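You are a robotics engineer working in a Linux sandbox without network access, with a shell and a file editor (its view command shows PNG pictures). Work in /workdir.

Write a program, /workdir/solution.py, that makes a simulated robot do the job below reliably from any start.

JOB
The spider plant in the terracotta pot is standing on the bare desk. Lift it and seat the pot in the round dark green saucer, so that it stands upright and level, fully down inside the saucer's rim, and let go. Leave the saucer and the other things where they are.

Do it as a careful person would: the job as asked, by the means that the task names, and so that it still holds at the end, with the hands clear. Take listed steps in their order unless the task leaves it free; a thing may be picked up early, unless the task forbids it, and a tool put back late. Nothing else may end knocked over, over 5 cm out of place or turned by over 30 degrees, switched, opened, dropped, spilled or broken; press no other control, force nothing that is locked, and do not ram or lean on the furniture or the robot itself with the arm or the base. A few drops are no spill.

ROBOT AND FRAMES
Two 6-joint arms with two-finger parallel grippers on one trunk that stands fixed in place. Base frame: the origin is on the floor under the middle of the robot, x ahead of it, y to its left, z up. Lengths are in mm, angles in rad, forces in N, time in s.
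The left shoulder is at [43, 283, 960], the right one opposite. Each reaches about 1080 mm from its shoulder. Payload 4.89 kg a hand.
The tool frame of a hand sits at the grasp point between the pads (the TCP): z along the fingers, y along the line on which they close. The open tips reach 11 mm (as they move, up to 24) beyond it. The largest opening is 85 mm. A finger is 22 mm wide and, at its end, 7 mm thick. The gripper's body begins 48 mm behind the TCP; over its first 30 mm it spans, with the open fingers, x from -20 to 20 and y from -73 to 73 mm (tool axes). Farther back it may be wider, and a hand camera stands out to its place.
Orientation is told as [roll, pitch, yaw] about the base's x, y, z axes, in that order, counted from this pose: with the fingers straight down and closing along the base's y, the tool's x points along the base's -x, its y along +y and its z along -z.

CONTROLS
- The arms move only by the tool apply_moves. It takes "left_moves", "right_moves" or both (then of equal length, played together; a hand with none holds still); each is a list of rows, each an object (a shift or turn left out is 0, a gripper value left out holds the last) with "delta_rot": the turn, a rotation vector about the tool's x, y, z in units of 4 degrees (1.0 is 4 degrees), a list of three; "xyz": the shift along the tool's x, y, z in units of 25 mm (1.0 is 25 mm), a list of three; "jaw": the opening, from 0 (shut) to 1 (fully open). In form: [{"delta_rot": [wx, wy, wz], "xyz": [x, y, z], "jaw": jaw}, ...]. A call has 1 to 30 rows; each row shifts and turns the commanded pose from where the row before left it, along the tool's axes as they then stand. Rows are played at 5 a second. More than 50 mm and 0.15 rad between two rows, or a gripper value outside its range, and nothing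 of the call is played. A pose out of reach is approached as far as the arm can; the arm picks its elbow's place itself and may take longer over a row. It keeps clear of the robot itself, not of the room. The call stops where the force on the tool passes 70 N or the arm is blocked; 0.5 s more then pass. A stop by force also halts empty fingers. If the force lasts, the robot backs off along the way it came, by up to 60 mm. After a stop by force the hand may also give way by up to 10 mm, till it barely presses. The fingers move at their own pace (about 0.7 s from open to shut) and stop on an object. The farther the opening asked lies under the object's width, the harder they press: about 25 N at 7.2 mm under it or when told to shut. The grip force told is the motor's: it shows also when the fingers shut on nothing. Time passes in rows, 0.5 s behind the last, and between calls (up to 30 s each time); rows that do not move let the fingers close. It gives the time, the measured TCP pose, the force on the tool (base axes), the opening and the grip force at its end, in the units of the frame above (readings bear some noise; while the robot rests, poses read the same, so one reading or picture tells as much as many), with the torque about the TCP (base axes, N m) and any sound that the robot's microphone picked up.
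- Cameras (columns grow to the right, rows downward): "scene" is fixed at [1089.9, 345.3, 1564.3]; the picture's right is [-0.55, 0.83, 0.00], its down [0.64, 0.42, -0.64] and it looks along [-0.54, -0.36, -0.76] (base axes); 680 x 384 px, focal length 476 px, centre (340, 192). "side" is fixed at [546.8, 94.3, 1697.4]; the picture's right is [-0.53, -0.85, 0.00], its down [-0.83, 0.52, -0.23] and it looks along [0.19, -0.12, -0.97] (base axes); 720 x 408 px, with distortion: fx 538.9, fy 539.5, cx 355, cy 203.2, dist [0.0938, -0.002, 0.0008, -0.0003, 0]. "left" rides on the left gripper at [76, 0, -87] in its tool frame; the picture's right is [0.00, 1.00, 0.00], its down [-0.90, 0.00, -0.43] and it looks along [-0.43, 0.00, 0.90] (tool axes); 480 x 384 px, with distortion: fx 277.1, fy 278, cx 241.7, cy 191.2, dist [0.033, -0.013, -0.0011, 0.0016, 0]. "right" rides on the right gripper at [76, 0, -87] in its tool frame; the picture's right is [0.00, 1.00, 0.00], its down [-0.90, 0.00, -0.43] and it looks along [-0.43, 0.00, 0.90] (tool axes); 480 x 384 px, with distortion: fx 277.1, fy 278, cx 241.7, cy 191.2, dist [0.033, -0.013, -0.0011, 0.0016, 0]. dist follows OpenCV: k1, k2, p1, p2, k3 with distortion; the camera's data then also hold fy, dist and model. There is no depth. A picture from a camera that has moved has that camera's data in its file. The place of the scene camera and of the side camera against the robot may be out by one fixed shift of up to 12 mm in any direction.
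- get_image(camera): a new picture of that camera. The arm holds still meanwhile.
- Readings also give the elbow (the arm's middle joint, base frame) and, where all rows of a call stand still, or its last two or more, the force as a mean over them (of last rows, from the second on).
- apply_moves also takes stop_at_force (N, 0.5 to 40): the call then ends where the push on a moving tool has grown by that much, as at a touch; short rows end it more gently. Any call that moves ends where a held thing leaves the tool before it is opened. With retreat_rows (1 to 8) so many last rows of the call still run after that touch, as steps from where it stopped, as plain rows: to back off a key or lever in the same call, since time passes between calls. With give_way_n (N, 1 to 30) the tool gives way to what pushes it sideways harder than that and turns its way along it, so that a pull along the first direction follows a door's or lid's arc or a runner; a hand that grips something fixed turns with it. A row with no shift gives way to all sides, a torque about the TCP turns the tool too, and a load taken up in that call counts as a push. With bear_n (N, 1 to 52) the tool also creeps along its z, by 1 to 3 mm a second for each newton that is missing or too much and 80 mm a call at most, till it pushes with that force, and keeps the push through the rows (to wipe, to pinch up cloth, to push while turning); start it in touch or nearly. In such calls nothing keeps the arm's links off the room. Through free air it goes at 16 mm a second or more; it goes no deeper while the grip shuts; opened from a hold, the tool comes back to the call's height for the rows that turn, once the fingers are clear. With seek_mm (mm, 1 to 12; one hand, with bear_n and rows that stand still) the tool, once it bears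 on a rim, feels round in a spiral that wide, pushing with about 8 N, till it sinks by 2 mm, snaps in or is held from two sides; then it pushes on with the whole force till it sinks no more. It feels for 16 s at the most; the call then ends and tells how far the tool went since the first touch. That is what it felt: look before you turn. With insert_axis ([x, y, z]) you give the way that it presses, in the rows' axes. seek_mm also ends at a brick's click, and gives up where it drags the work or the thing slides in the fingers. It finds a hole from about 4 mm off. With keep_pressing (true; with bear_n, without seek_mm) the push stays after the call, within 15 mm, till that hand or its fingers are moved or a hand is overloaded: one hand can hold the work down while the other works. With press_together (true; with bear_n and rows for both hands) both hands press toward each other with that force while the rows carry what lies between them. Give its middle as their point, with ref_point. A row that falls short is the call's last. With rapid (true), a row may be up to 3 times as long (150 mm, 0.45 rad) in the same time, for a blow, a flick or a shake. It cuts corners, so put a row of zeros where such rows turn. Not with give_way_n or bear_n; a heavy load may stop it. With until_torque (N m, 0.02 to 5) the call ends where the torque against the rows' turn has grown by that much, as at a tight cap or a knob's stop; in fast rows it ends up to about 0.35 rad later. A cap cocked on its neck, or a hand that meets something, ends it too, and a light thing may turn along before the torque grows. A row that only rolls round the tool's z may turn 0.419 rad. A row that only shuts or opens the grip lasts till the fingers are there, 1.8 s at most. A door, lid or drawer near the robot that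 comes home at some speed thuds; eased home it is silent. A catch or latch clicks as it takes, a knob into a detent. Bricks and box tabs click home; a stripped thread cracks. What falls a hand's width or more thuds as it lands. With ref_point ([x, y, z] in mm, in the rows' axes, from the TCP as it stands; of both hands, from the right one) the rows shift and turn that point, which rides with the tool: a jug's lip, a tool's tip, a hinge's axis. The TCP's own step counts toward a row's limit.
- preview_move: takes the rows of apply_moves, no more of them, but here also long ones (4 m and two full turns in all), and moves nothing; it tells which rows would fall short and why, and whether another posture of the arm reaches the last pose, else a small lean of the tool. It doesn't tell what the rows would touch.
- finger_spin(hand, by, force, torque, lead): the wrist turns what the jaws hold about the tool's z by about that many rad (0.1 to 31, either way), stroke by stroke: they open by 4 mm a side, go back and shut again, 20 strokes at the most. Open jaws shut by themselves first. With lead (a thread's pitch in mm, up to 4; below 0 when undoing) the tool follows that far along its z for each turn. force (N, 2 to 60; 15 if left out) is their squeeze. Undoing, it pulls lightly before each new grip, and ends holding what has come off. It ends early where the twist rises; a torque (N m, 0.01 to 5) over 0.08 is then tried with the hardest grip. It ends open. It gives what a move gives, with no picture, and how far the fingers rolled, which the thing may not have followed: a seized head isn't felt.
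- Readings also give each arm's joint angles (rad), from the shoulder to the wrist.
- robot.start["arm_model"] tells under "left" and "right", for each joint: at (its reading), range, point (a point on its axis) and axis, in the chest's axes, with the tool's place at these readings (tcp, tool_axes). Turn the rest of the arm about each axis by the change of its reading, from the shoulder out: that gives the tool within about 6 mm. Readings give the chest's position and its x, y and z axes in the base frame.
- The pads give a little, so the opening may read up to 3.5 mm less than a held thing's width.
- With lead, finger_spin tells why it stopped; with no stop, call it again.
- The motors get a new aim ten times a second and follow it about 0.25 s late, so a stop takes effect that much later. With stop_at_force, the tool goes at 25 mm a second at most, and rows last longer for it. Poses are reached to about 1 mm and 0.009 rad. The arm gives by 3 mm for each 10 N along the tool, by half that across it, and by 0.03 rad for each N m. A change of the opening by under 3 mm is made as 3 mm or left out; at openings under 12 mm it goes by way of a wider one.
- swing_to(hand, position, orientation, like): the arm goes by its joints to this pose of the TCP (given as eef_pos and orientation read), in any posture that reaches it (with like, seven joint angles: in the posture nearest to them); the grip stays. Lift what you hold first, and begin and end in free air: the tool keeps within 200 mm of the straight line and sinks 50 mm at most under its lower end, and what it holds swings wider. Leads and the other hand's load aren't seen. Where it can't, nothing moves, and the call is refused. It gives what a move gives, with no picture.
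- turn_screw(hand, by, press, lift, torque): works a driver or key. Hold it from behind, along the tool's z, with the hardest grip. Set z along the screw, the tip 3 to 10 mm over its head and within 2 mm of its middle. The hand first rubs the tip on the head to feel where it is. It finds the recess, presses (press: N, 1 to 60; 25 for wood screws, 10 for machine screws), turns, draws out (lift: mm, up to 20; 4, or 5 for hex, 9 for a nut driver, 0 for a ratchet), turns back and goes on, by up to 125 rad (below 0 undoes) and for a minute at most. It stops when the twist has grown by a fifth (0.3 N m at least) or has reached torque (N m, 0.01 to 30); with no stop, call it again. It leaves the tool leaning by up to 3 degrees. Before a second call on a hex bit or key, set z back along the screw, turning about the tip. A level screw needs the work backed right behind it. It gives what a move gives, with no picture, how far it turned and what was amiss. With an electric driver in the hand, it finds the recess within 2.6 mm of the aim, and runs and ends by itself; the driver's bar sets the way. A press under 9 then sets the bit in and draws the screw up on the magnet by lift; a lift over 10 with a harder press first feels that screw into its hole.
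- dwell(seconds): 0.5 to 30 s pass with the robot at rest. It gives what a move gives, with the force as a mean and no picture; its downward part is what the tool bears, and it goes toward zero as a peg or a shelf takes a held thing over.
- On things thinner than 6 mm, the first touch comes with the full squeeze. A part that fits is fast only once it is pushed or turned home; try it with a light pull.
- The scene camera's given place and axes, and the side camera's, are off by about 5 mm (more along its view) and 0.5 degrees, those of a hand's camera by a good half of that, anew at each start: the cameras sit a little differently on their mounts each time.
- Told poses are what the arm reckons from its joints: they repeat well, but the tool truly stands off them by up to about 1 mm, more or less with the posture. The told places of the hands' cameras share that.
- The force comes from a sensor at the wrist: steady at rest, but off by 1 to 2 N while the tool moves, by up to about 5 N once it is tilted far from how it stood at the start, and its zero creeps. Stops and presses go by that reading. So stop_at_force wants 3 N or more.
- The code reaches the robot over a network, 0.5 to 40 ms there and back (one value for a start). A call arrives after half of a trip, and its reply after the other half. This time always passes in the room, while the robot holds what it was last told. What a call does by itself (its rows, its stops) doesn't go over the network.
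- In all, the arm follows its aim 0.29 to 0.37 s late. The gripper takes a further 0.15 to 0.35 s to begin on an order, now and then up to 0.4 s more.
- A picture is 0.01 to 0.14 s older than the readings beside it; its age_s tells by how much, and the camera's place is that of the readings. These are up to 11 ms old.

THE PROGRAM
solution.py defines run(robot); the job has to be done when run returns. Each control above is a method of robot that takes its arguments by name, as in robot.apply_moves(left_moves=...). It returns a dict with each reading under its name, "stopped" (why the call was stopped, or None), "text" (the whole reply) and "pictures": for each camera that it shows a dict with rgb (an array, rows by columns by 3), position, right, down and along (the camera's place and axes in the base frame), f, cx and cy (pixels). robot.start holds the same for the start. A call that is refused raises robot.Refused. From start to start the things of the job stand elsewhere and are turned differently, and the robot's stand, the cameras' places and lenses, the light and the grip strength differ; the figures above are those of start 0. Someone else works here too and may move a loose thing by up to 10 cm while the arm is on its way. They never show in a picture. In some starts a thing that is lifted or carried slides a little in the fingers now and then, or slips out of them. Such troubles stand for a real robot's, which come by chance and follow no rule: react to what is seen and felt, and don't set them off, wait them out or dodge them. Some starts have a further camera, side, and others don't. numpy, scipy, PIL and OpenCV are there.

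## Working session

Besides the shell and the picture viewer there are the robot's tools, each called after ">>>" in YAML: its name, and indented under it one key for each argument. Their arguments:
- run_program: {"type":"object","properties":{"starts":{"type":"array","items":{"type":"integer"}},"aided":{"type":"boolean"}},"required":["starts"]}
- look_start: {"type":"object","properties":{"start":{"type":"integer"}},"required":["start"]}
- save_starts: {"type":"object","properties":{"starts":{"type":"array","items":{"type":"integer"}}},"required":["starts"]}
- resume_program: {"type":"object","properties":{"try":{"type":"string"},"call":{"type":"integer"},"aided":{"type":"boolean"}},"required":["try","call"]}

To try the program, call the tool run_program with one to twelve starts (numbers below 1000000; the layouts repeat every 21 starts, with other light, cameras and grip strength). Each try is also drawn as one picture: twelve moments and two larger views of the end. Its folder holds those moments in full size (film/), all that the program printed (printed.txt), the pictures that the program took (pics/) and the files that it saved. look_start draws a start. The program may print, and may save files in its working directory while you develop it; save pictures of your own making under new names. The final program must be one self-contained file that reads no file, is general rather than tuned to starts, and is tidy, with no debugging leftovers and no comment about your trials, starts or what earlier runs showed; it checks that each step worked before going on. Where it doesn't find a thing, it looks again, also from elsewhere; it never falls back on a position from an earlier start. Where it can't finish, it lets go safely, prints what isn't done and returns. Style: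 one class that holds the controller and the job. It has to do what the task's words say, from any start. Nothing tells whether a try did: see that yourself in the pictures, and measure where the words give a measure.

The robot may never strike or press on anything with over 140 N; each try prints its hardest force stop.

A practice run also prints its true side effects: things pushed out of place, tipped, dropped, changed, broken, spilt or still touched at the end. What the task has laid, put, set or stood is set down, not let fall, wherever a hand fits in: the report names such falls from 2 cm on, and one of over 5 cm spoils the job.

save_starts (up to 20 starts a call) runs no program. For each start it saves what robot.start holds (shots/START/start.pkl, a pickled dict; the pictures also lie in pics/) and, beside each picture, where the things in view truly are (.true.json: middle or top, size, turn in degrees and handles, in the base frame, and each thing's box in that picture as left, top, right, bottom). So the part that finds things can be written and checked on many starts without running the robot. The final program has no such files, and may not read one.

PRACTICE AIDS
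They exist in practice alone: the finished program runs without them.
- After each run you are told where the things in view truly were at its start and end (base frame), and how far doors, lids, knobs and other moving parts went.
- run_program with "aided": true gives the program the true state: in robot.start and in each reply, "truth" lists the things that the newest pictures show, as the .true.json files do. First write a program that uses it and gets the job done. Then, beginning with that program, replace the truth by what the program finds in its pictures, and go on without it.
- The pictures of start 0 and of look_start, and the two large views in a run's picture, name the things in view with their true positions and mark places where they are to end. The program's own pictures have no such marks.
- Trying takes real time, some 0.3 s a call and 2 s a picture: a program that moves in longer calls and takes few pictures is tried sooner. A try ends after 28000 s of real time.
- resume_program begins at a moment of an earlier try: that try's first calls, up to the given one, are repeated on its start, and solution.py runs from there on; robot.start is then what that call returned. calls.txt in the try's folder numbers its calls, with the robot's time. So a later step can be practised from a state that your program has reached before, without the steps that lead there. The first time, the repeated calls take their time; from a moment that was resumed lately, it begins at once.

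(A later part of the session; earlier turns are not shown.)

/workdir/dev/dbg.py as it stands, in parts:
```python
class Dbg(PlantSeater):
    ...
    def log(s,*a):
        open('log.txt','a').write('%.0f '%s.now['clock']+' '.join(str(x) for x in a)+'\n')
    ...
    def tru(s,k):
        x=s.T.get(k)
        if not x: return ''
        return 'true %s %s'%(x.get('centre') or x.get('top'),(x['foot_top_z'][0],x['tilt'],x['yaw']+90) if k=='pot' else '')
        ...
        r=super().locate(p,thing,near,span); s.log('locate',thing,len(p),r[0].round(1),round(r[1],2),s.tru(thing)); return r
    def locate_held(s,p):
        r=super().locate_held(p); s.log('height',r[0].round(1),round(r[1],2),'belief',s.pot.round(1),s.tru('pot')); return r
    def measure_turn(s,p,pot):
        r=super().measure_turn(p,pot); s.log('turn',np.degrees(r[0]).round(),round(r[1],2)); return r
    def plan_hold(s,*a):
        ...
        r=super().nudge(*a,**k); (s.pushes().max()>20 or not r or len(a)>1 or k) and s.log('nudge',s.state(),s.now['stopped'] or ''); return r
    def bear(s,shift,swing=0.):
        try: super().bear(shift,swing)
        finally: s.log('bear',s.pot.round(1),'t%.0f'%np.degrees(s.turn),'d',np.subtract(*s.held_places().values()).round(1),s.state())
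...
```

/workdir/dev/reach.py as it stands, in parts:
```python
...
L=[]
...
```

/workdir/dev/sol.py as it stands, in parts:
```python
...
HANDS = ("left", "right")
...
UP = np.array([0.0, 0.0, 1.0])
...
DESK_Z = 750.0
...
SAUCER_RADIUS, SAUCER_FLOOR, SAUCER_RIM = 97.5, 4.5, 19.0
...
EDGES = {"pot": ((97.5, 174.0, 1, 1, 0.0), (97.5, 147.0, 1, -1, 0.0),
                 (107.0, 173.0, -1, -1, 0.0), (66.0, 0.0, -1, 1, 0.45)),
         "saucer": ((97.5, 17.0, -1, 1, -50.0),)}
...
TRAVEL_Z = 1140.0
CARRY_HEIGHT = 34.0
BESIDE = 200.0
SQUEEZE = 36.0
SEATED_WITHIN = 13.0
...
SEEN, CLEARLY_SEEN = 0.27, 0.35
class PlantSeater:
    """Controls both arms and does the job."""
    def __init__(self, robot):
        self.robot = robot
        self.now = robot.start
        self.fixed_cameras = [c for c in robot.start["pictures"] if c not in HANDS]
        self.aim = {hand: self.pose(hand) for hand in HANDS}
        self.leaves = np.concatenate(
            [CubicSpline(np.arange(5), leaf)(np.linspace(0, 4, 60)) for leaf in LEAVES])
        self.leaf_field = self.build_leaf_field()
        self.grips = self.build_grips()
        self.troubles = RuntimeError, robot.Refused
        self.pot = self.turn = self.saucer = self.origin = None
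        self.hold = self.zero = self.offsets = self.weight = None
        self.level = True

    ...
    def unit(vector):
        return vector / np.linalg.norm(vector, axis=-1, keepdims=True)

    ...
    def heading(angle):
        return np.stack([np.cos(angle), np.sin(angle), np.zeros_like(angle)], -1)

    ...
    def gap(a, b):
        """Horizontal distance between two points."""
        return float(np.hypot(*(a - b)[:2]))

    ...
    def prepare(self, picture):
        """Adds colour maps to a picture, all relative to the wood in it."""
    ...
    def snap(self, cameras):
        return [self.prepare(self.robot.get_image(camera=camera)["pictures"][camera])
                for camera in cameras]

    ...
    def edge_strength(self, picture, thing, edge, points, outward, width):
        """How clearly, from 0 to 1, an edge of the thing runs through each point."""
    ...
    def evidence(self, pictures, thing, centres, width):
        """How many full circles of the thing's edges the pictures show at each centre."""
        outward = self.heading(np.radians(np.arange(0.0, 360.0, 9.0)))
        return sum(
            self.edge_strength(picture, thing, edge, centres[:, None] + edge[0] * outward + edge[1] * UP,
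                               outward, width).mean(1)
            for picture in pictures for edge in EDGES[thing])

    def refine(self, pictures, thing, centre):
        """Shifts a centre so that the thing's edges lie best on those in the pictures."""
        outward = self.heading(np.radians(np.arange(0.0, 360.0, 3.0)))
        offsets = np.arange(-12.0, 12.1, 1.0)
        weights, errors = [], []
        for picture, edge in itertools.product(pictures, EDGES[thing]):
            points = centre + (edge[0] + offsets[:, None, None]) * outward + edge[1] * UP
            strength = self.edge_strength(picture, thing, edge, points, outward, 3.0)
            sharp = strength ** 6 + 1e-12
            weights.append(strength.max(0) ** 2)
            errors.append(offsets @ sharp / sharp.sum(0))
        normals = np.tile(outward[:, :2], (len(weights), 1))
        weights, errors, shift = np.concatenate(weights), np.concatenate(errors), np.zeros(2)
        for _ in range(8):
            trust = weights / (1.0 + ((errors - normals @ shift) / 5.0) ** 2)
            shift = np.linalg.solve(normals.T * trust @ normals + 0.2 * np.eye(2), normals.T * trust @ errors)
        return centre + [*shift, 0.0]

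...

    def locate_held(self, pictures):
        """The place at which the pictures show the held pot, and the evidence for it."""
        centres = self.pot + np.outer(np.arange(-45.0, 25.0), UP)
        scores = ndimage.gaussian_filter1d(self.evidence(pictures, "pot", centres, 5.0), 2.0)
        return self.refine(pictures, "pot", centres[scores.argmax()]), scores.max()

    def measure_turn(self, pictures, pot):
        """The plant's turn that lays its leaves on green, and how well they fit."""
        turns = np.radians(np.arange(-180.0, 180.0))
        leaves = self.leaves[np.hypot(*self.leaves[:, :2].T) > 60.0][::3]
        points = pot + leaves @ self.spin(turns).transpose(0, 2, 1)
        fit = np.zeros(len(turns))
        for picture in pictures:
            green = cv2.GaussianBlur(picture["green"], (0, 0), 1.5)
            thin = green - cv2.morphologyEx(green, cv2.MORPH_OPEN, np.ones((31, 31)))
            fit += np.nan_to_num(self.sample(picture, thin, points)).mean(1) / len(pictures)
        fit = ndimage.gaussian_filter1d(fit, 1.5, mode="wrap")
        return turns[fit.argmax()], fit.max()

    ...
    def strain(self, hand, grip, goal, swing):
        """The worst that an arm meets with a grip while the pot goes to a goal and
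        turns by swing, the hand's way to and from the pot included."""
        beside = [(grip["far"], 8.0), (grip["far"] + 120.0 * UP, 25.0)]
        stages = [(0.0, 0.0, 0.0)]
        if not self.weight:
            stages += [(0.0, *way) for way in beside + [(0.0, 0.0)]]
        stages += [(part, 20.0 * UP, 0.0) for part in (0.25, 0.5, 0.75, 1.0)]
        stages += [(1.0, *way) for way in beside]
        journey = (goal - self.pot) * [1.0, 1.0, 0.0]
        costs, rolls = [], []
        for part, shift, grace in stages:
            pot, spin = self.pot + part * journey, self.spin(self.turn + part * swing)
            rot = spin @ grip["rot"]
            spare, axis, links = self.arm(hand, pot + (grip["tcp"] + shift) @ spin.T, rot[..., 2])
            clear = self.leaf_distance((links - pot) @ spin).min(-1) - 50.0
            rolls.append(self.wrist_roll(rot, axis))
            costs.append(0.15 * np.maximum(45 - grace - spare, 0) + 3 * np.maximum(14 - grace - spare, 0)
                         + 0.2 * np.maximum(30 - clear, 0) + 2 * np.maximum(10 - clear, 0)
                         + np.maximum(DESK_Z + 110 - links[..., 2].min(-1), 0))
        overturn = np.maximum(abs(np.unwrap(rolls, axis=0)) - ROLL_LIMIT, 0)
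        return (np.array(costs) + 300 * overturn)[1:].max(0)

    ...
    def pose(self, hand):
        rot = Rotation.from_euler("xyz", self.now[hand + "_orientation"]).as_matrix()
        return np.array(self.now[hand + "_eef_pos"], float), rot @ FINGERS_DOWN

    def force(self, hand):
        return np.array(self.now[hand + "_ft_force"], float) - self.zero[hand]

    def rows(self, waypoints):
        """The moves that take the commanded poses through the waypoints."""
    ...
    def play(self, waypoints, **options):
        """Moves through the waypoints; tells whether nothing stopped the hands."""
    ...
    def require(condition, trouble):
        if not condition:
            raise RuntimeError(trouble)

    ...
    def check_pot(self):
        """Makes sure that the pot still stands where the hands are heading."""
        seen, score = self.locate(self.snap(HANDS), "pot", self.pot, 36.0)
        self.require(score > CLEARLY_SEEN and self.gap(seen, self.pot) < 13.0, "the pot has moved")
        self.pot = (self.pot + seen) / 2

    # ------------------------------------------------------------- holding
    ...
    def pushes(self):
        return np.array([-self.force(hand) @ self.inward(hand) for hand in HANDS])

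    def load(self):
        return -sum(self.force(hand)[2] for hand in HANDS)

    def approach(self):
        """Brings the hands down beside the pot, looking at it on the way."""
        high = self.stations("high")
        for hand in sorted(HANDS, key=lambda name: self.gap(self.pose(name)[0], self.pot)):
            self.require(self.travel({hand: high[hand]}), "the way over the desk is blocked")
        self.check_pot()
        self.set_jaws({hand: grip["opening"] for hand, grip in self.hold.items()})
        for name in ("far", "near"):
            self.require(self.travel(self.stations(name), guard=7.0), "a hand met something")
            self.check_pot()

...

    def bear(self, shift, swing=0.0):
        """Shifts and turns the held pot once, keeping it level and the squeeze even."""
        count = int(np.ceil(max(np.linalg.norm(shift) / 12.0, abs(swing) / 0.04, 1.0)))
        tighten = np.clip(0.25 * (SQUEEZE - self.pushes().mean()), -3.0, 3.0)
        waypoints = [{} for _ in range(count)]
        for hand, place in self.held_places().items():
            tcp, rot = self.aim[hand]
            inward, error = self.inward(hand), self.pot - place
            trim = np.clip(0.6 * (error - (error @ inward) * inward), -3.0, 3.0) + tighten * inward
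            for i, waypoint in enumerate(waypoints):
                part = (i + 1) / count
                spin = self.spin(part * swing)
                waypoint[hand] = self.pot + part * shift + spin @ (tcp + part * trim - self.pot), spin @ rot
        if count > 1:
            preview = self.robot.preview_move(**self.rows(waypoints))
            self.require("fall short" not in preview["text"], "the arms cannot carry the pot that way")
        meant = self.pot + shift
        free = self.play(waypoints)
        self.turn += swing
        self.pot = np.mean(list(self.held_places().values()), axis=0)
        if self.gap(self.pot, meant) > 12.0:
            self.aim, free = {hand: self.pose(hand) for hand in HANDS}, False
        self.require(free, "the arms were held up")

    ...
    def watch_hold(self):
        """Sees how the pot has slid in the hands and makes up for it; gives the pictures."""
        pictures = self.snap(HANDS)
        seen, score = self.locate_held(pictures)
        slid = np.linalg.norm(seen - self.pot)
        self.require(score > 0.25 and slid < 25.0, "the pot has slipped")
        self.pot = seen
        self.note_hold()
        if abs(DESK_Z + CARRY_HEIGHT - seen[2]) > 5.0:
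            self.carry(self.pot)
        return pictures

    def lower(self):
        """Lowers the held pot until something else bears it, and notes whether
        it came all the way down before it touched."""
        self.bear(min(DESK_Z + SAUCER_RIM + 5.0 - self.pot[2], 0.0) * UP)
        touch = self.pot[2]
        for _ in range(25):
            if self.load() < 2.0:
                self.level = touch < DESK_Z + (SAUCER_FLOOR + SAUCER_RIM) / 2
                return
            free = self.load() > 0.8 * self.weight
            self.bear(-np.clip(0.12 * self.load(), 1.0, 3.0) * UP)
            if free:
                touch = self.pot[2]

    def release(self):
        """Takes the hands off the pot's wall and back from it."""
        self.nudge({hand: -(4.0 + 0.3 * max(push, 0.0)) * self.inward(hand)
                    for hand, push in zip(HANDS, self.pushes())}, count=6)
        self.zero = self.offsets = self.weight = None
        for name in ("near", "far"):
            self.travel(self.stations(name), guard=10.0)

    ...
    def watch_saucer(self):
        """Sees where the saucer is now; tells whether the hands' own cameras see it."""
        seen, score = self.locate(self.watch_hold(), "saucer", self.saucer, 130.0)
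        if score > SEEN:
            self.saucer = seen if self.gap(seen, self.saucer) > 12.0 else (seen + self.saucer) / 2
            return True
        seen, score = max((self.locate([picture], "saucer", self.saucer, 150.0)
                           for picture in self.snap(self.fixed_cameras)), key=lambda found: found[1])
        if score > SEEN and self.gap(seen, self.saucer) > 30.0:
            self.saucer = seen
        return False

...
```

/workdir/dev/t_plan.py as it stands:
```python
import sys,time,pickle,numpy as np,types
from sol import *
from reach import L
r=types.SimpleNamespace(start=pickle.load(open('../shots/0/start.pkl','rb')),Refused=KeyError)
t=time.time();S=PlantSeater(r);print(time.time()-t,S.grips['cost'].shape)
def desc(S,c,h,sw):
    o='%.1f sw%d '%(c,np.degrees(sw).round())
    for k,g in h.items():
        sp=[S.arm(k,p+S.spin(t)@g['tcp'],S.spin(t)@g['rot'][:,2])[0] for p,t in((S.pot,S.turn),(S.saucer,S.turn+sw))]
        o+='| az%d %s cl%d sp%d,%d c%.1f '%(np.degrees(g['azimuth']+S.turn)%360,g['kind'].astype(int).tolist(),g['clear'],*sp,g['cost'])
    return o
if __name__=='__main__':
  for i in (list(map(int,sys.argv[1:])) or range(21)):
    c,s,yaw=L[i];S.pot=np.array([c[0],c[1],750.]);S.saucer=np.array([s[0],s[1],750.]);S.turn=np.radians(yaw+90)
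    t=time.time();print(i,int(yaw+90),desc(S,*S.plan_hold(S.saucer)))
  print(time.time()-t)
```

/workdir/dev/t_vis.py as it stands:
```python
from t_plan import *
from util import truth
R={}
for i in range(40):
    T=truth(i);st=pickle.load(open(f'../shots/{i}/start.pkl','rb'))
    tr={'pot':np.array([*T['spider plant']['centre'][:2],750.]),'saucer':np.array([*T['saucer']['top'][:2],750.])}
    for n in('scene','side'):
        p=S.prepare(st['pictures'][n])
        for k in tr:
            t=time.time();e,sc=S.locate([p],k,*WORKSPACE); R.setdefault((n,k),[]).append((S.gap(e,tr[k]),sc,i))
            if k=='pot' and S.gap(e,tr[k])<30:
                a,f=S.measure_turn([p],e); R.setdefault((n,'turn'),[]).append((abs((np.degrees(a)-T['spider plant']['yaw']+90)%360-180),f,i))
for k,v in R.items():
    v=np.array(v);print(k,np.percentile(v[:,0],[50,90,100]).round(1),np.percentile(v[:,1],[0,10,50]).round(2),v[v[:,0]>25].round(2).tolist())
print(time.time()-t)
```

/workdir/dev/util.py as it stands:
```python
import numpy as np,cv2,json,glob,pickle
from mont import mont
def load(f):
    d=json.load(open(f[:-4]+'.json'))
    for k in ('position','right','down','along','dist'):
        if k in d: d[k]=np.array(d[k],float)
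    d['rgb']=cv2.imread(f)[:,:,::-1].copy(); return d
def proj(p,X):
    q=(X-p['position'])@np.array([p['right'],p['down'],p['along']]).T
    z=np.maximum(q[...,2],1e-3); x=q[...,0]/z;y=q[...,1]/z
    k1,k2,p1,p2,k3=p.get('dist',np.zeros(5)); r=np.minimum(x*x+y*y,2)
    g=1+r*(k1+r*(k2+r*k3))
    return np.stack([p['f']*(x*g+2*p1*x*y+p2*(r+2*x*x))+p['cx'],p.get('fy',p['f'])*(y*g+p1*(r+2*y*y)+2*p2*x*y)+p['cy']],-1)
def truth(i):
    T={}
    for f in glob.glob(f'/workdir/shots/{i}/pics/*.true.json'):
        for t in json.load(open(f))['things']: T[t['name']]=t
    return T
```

```bash
cd /workdir/dev; cp sol.py sol_v2.py; cat > ed.py <<'E'
s=open('sol.py').read()
def rep(a,b):
    global s
    assert s.count(a)==1,(s.count(a),a)
    s=s.replace(a,b)
def block(start,end,new):
    global s
    i=s.index(start);j=s.index(end,i)
    s=s[:i]+new+s[j:]
block("    def refine(","    def measure_turn(",'''    def edge_misfit(self, pictures, thing, centre, tilt):
        """How far the edges in the pictures lie from those of a thing in this pose, how
        clear each is, and how each follows a shift (x, y, z) and a tilt (x, y) of the thing."""
        lean = Rotation.from_rotvec(tilt).as_matrix()
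        outward, up = self.heading(np.radians(np.arange(0.0, 360.0, 3.0))) @ lean.T, lean[:, 2]
        offsets = np.arange(-12.0, 12.1, 1.0)
        errors, weights, effects = [], [], []
        for picture, edge in itertools.product(pictures, EDGES[thing]):
            ring = edge[0] * outward + edge[1] * up
            points = centre + ring + offsets[:, None, None] * outward
            strength = self.edge_strength(picture, thing, edge, points, outward, 3.0)
            sharp = strength ** 6 + 1e-12
            normal = self.unit(np.cross(np.cross(up, outward), picture["position"] - centre - ring))
            errors.append((normal * outward).sum(-1) * (offsets @ sharp) / sharp.sum(0))
            weights.append(strength.max(0) ** 2)
            effects.append(np.column_stack([normal, np.cross(ring, normal)[:, :2]]))
        return map(np.concatenate, (errors, weights, effects))

    def refine(self, pictures, thing, centre, held=False):
        """The centre and tilt that lay the thing's edges best on those in the pictures;
        a thing that is not held only shifts over the desk."""
        tilt, free = np.zeros(3), 5 if held else 2
        damping = np.diag([0.1, 0.1, 0.1, 2000.0, 2000.0][:free])
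        for _ in range(free):
            errors, weights, effects = self.edge_misfit(pictures, thing, centre, tilt)
            effects, step = effects[:, :free], np.zeros(6)
            for _ in range(8):
                trusted = effects.T * weights / (1.0 + ((errors - effects @ step[:free]) / 3.5) ** 2)
                step[:free] = np.linalg.solve(trusted @ effects + damping, trusted @ errors)
            centre, tilt = centre + step[:3], tilt + step[3:]
        return centre, tilt

    def locate(self, pictures, thing, near, span):
        """The thing's best place within a span of a point, and the evidence for it."""
        axes = [6.0 * np.arange(-count, count + 1) for count in np.broadcast_to(span, 2) // 6]
        centres = near + np.array(list(itertools.product(*axes, [0.0])))
        scores = self.evidence(pictures, thing, centres, 7.0)
        return self.refine(pictures, thing, centres[scores.argmax()])[0], scores.max()

    def locate_held(self, pictures):
        """The place and tilt at which the pictures show the held pot, and the evidence."""
        centres = self.pot + np.outer(np.arange(-45.0, 15.0), UP)
        scores = ndimage.gaussian_filter1d(self.evidence(pictures, "pot", centres, 5.0), 2.0)
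        return *self.refine(pictures, "pot", centres[scores.argmax()], held=True), scores.max()

''')
rep('''        seen, score = self.locate(self.snap(HANDS), "pot", self.pot, 36.0)
        self.require(score > CLEARLY_SEEN and self.gap(seen, self.pot) < 13.0, "the pot has moved")
        self.pot = (self.pot + seen) / 2
''','''        pictures = self.snap(HANDS)
        seen, score = self.locate(pictures, "pot", self.pot, 36.0)
        self.require(score > CLEARLY_SEEN and self.gap(seen, self.pot) < 13.0, "the pot has moved")
        self.pot = (self.pot + seen) / 2
        return pictures
''')
block('''        self.check_pot()
        self.note_hold()''',"    def bear(",'''        seen, tilt, _ = self.locate_held(self.check_pot())
        self.sight_error = np.array([seen - self.pot, tilt])
        self.note_hold()

    def note_hold(self):
        """Notes where the hands are against the pot."""
        self.offsets = {hand: self.pose(hand)[0] - self.pot for hand in HANDS}

    def held_places(self):
        """Where each hand's reading puts the pot."""
        return {hand: self.pose(hand)[0] - self.offsets[hand] for hand in HANDS}

''')
block("    def bear(","    def lower(",'''    def bear(self, shift, turn=np.zeros(3)):
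        """Shifts the held pot and turns it about its foot, keeping the squeeze even."""
        count = int(np.ceil(max(np.linalg.norm(shift) / 12.0, np.linalg.norm(turn) / 0.04, 1.0)))
        parts = np.arange(1, count + 1) / count
        spins = Rotation.from_rotvec(np.outer(parts, turn)).as_matrix()
        tighten = np.clip(0.25 * (SQUEEZE - self.pushes().mean()), -3.0, 3.0)
        waypoints = [{} for _ in parts]
        for hand, place in self.held_places().items():
            tcp, rot = self.aim[hand]
            inward, error = self.inward(hand), self.pot - place
            trim = np.clip(0.6 * (error - (error @ inward) * inward), -3.0, 3.0) + tighten * inward
            for waypoint, part, spin in zip(waypoints, parts, spins):
                waypoint[hand] = self.pot + part * shift + spin @ (tcp + part * trim - self.pot), spin @ rot
        if count > 1:
            preview = self.robot.preview_move(**self.rows(waypoints))
            self.require("fall short" not in preview["text"], "the arms cannot carry the pot that way")
        meant = self.pot + shift
        free = self.play(waypoints)
        self.turn += turn[2]
        self.offsets = {hand: spins[-1] @ offset for hand, offset in self.offsets.items()}
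        self.sight_error = self.sight_error @ spins[-1].T
        self.pot = np.mean(list(self.held_places().values()), axis=0)
        if self.gap(self.pot, meant) > 12.0:
            self.aim, free = {hand: self.pose(hand) for hand in HANDS}, False
        self.require(free, "the arms were held up")

    def holding(self):
        return self.weight is not None and self.load() > 0.6 * self.weight

    def steady(self):
        """Feels and sees whether the pot has slid or tipped in the hands, and brings it
        back to level and height, so that its low leaf tips pass over the saucer's rim."""
        self.require(self.holding(), "the pot has slipped")
        drag = sum(self.force(hand) for hand in HANDS)
        self.require(np.hypot(*drag[:2]) < 14.0, "the pot has caught on something")
        *seen, score = self.locate_held(self.snap(HANDS))
        place, tilt = np.array(seen) - self.sight_error
        slid, tipped = np.linalg.norm(place - self.pot), np.linalg.norm(tilt)
        self.require(score > 0.25 and slid < 30.0 and tipped < 0.2, "the pot has slipped")
        if slid > 3.5 or tipped > 0.03:
            self.pot = place
            self.note_hold()
            self.bear((DESK_Z + CARRY_HEIGHT - place[2]) * UP, -tilt)

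    def carry(self, place, swing=0.0):
        """Takes the held pot over a place in short legs, checking it after each."""
        goal = np.array([place[0], place[1], DESK_Z + CARRY_HEIGHT])
        legs = int(np.ceil(max(np.linalg.norm(goal - self.pot) / 60.0, abs(swing) / 0.2, 1.0)))
        for left in range(legs, 0, -1):
            self.bear((goal - self.pot) / left, swing / legs * UP)
            self.steady()

    def lift(self):
        self.level = False
        self.bear(14.0 * UP)
        self.require(self.load() > 10.0, "the pot has not come up")
        self.weight = self.load()
        self.carry(self.pot)

''')
rep('self.locate(self.watch_hold(), "saucer"','self.locate(self.snap(HANDS), "saucer"')
rep("self.hold = self.zero = self.offsets = self.weight = None\n        self.level","self.hold = self.zero = self.offsets = self.sight_error = self.weight = None\n        self.level")
rep("CARRY_HEIGHT = 34.0","CARRY_HEIGHT = 44.0")
rep("SQUEEZE = 36.0","SQUEEZE = 42.0")
rep('''        self.bear(min(DESK_Z + SAUCER_RIM + 5.0 - self.pot[2], 0.0) * UP)
''','''        for _ in range(2):
            self.bear(np.clip(DESK_Z + SAUCER_RIM + 5.0 - self.pot[2], -11.0, 0.0) * UP)
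''')
rep("(part, 20.0 * UP, 0.0)","(part, 30.0 * UP * (not self.weight), 0.0)")
open('sol.py','w').write(s)
d=open('dbg.py').read()
i=d.index("    def locate_held");j=d.index("    def measure_turn")
d=d[:i]+'''    def locate_held(s,p):
        r=super().locate_held(p); e=s.sight_error if s.weight else np.zeros((2,3))
        s.log('held',(r[0]-e[0]).round(),np.degrees(r[1]-e[1])[:2].round(1),round(r[2],2),'bel',s.pot.round(),s.tru('pot')); return r
'''+d[j:]
d=d.replace("def bear(s,shift,swing=0.):\n        try: super().bear(shift,swing)","def bear(s,*a):\n        try: super().bear(*a)")
open('dbg.py','w').write(d)
E
python3 ed.py; cat > t7.py <<'E'
from t_plan import *
from util import *
import re,os,sol_v2
S2=sol_v2.PlantSeater(r)
for d in sorted(glob.glob('../runs/014_*')):
    n=int(d.split('start')[1]);c,s,yaw=L[n%21];c=np.array([c[0],c[1],750.]);s=np.array([s[0],s[1],750.])
    fs=sorted(glob.glob(d+'/pics/*left.png'));prs=[]
    for f in fs:
        k=int(os.path.basename(f)[:3]);g=d+'/pics/%03d_right.png'%(k+1)
        if os.path.exists(g): prs.append([S.prepare(load(f)),S.prepare(load(g))])
    print(n,[(round(S2.gap(S2.locate(p,'pot',c,20)[0],c),1),round(S.gap(S.locate(p,'pot',c,20)[0],c),1)) for p in prs[:4]],[(round(S2.gap(S2.locate(p,'saucer',s,20)[0],s),1),round(S.gap(S.locate(p,'saucer',s,20)[0],s),1)) for p in prs[-2:]])
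    S.pot=c;a=S.locate_held(prs[3]);S.pot=c+34*UP;b=S.locate_held(prs[4]);print('   ',(a[0]-c).round(1),np.degrees(a[1]).round(1),(b[0]-a[0]).round(1),np.degrees(b[1]-a[1]).round(1))
E
python3 t_vis.py > vis.txt & python3 t7.py; wait; cat vis.txt
```

```text
1.8332414627075195 (120, 252)
21 [(2.2, 2.2), (2.9, 3.9), (3.3, 3.9), (2.6, 3.4)] [(2.7, 2.7), (2.4, 2.4)]
    [-0.1  5.1 -1.6] [ 0.6 -0.1  0. ] [ 1.1 -0.  34.5] [0.1 0.3 0. ]
22 [(2.9, 2.8), (1.7, 1.9), (1.5, 1.5), (2.8, 2.7)] [(1.1, 1.1), (2.2, 2.2)]
    [2.2 1.5 1.1] [ 0.2 -0.1  0. ] [ 0.3  1.4 33.9] [0.3 0.2 0. ]
23 [(2.2, 1.8), (3.8, 3.3), (1.6, 1.6), (2.0, 2.0)] [(1.1, 1.1), (1.6, 1.6)]
    [ 0.9 -2.4  0.6] [-0.5  0.6  0. ] [ 1.5 -2.5 35.2] [-0.7 -0.3  0. ]
24 [(1.9, 1.9), (3.4, 2.9), (5.4, 3.2), (2.4, 0.8)] [(1.5, 1.5), (1.6, 1.6)]
    [-0.1  2.4  0.4] [ 1.1 -0.3  0. ] [ 0.9  2.6 33.9] [0.7 0.2 0. ]
34 [(2.3, 2.0), (2.4, 1.6), (3.5, 3.3), (2.6, 2.6)] [(19.0, 19.0), (25.5, 25.5)]
    [ 2.2 -1.7 -1.6] [-0.9 -0.8  0. ] [ 2.1  2.7 34. ] [ 0.5 -0.7  0. ]
36 [(2.6, 2.7), (3.3, 3.5), (1.6, 4.4), (3.1, 4.9)] [(4.8, 5.0), (3.5, 4.5)]
    [11.1 10.4 -4.7] [ 2.3 -1.4  0. ] [ 2.2 -0.4 33.1] [-0.2  0.2  0. ]
39 [(5.7, 5.1), (3.7, 3.1), (1.5, 1.0), (1.1, 1.3)] [(3.7, 3.5), (3.8, 3.1)]
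    [ 1.3 -4.8  1.9] [-1.4 -0.1  0. ] [ 1.7  0.4 33.6] [0.  0.2 0. ]
40 [(2.9, 2.7), (2.3, 1.9), (2.8, 3.1), (2.5, 3.1)] [(3.5, 3.5), (2.5, 2.6)]
    [-3.7 -3.8  2.4] [-2.1  0.7  0. ] [ 1.9  1.8 34.7] [ 0.5 -0.1  0. ]
2.131174325942993 (120, 252)
('scene', 'pot') [10.5 16.2 25.1] [0.55 0.68 0.95] [[25.11, 1.03, 20.0]]
('scene', 'turn') [1. 2. 3.] [0.35 0.39 0.52] []
('scene', 'saucer') [ 9.  18.6 24.8] [0.79 0.91 0.95] []
('side', 'pot') [ 8.4 12.  16.5] [0.91 0.98 1.09] []
('side', 'turn') [1. 1. 1.] [0.37 0.47 0.54] []
('side', 'saucer') [ 7.7 11.8 14.9] [0.86 0.94 0.96] []
0.39465928077697754
```

```bash
cd /workdir/dev; python3 - <<'E'
s=open('sol.py').read()
i=s.index("        for _ in range(2):\n            self.bear(np.clip(DESK_Z");j=s.index("    def release(")
s=s[:i]+'''        touch = self.pot[2]
        for _ in range(35):
            if self.load() < 2.0:
                self.level = touch < DESK_Z + (SAUCER_FLOOR + SAUCER_RIM) / 2
                return
            hanging = self.load() > 0.8 * self.weight
            high = hanging and self.pot[2] > DESK_Z + SAUCER_RIM + 6.0
            self.bear(-(6.0 if high else np.clip(0.12 * self.load(), 1.0, 3.0)) * UP)
            if hanging:
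                touch = self.pot[2]

'''+s[j:]
open('sol.py','w').write(s)
E
cd ..; cat dev/sol.py dev/dbg.py > solution.py
```

```text
(no output)
```

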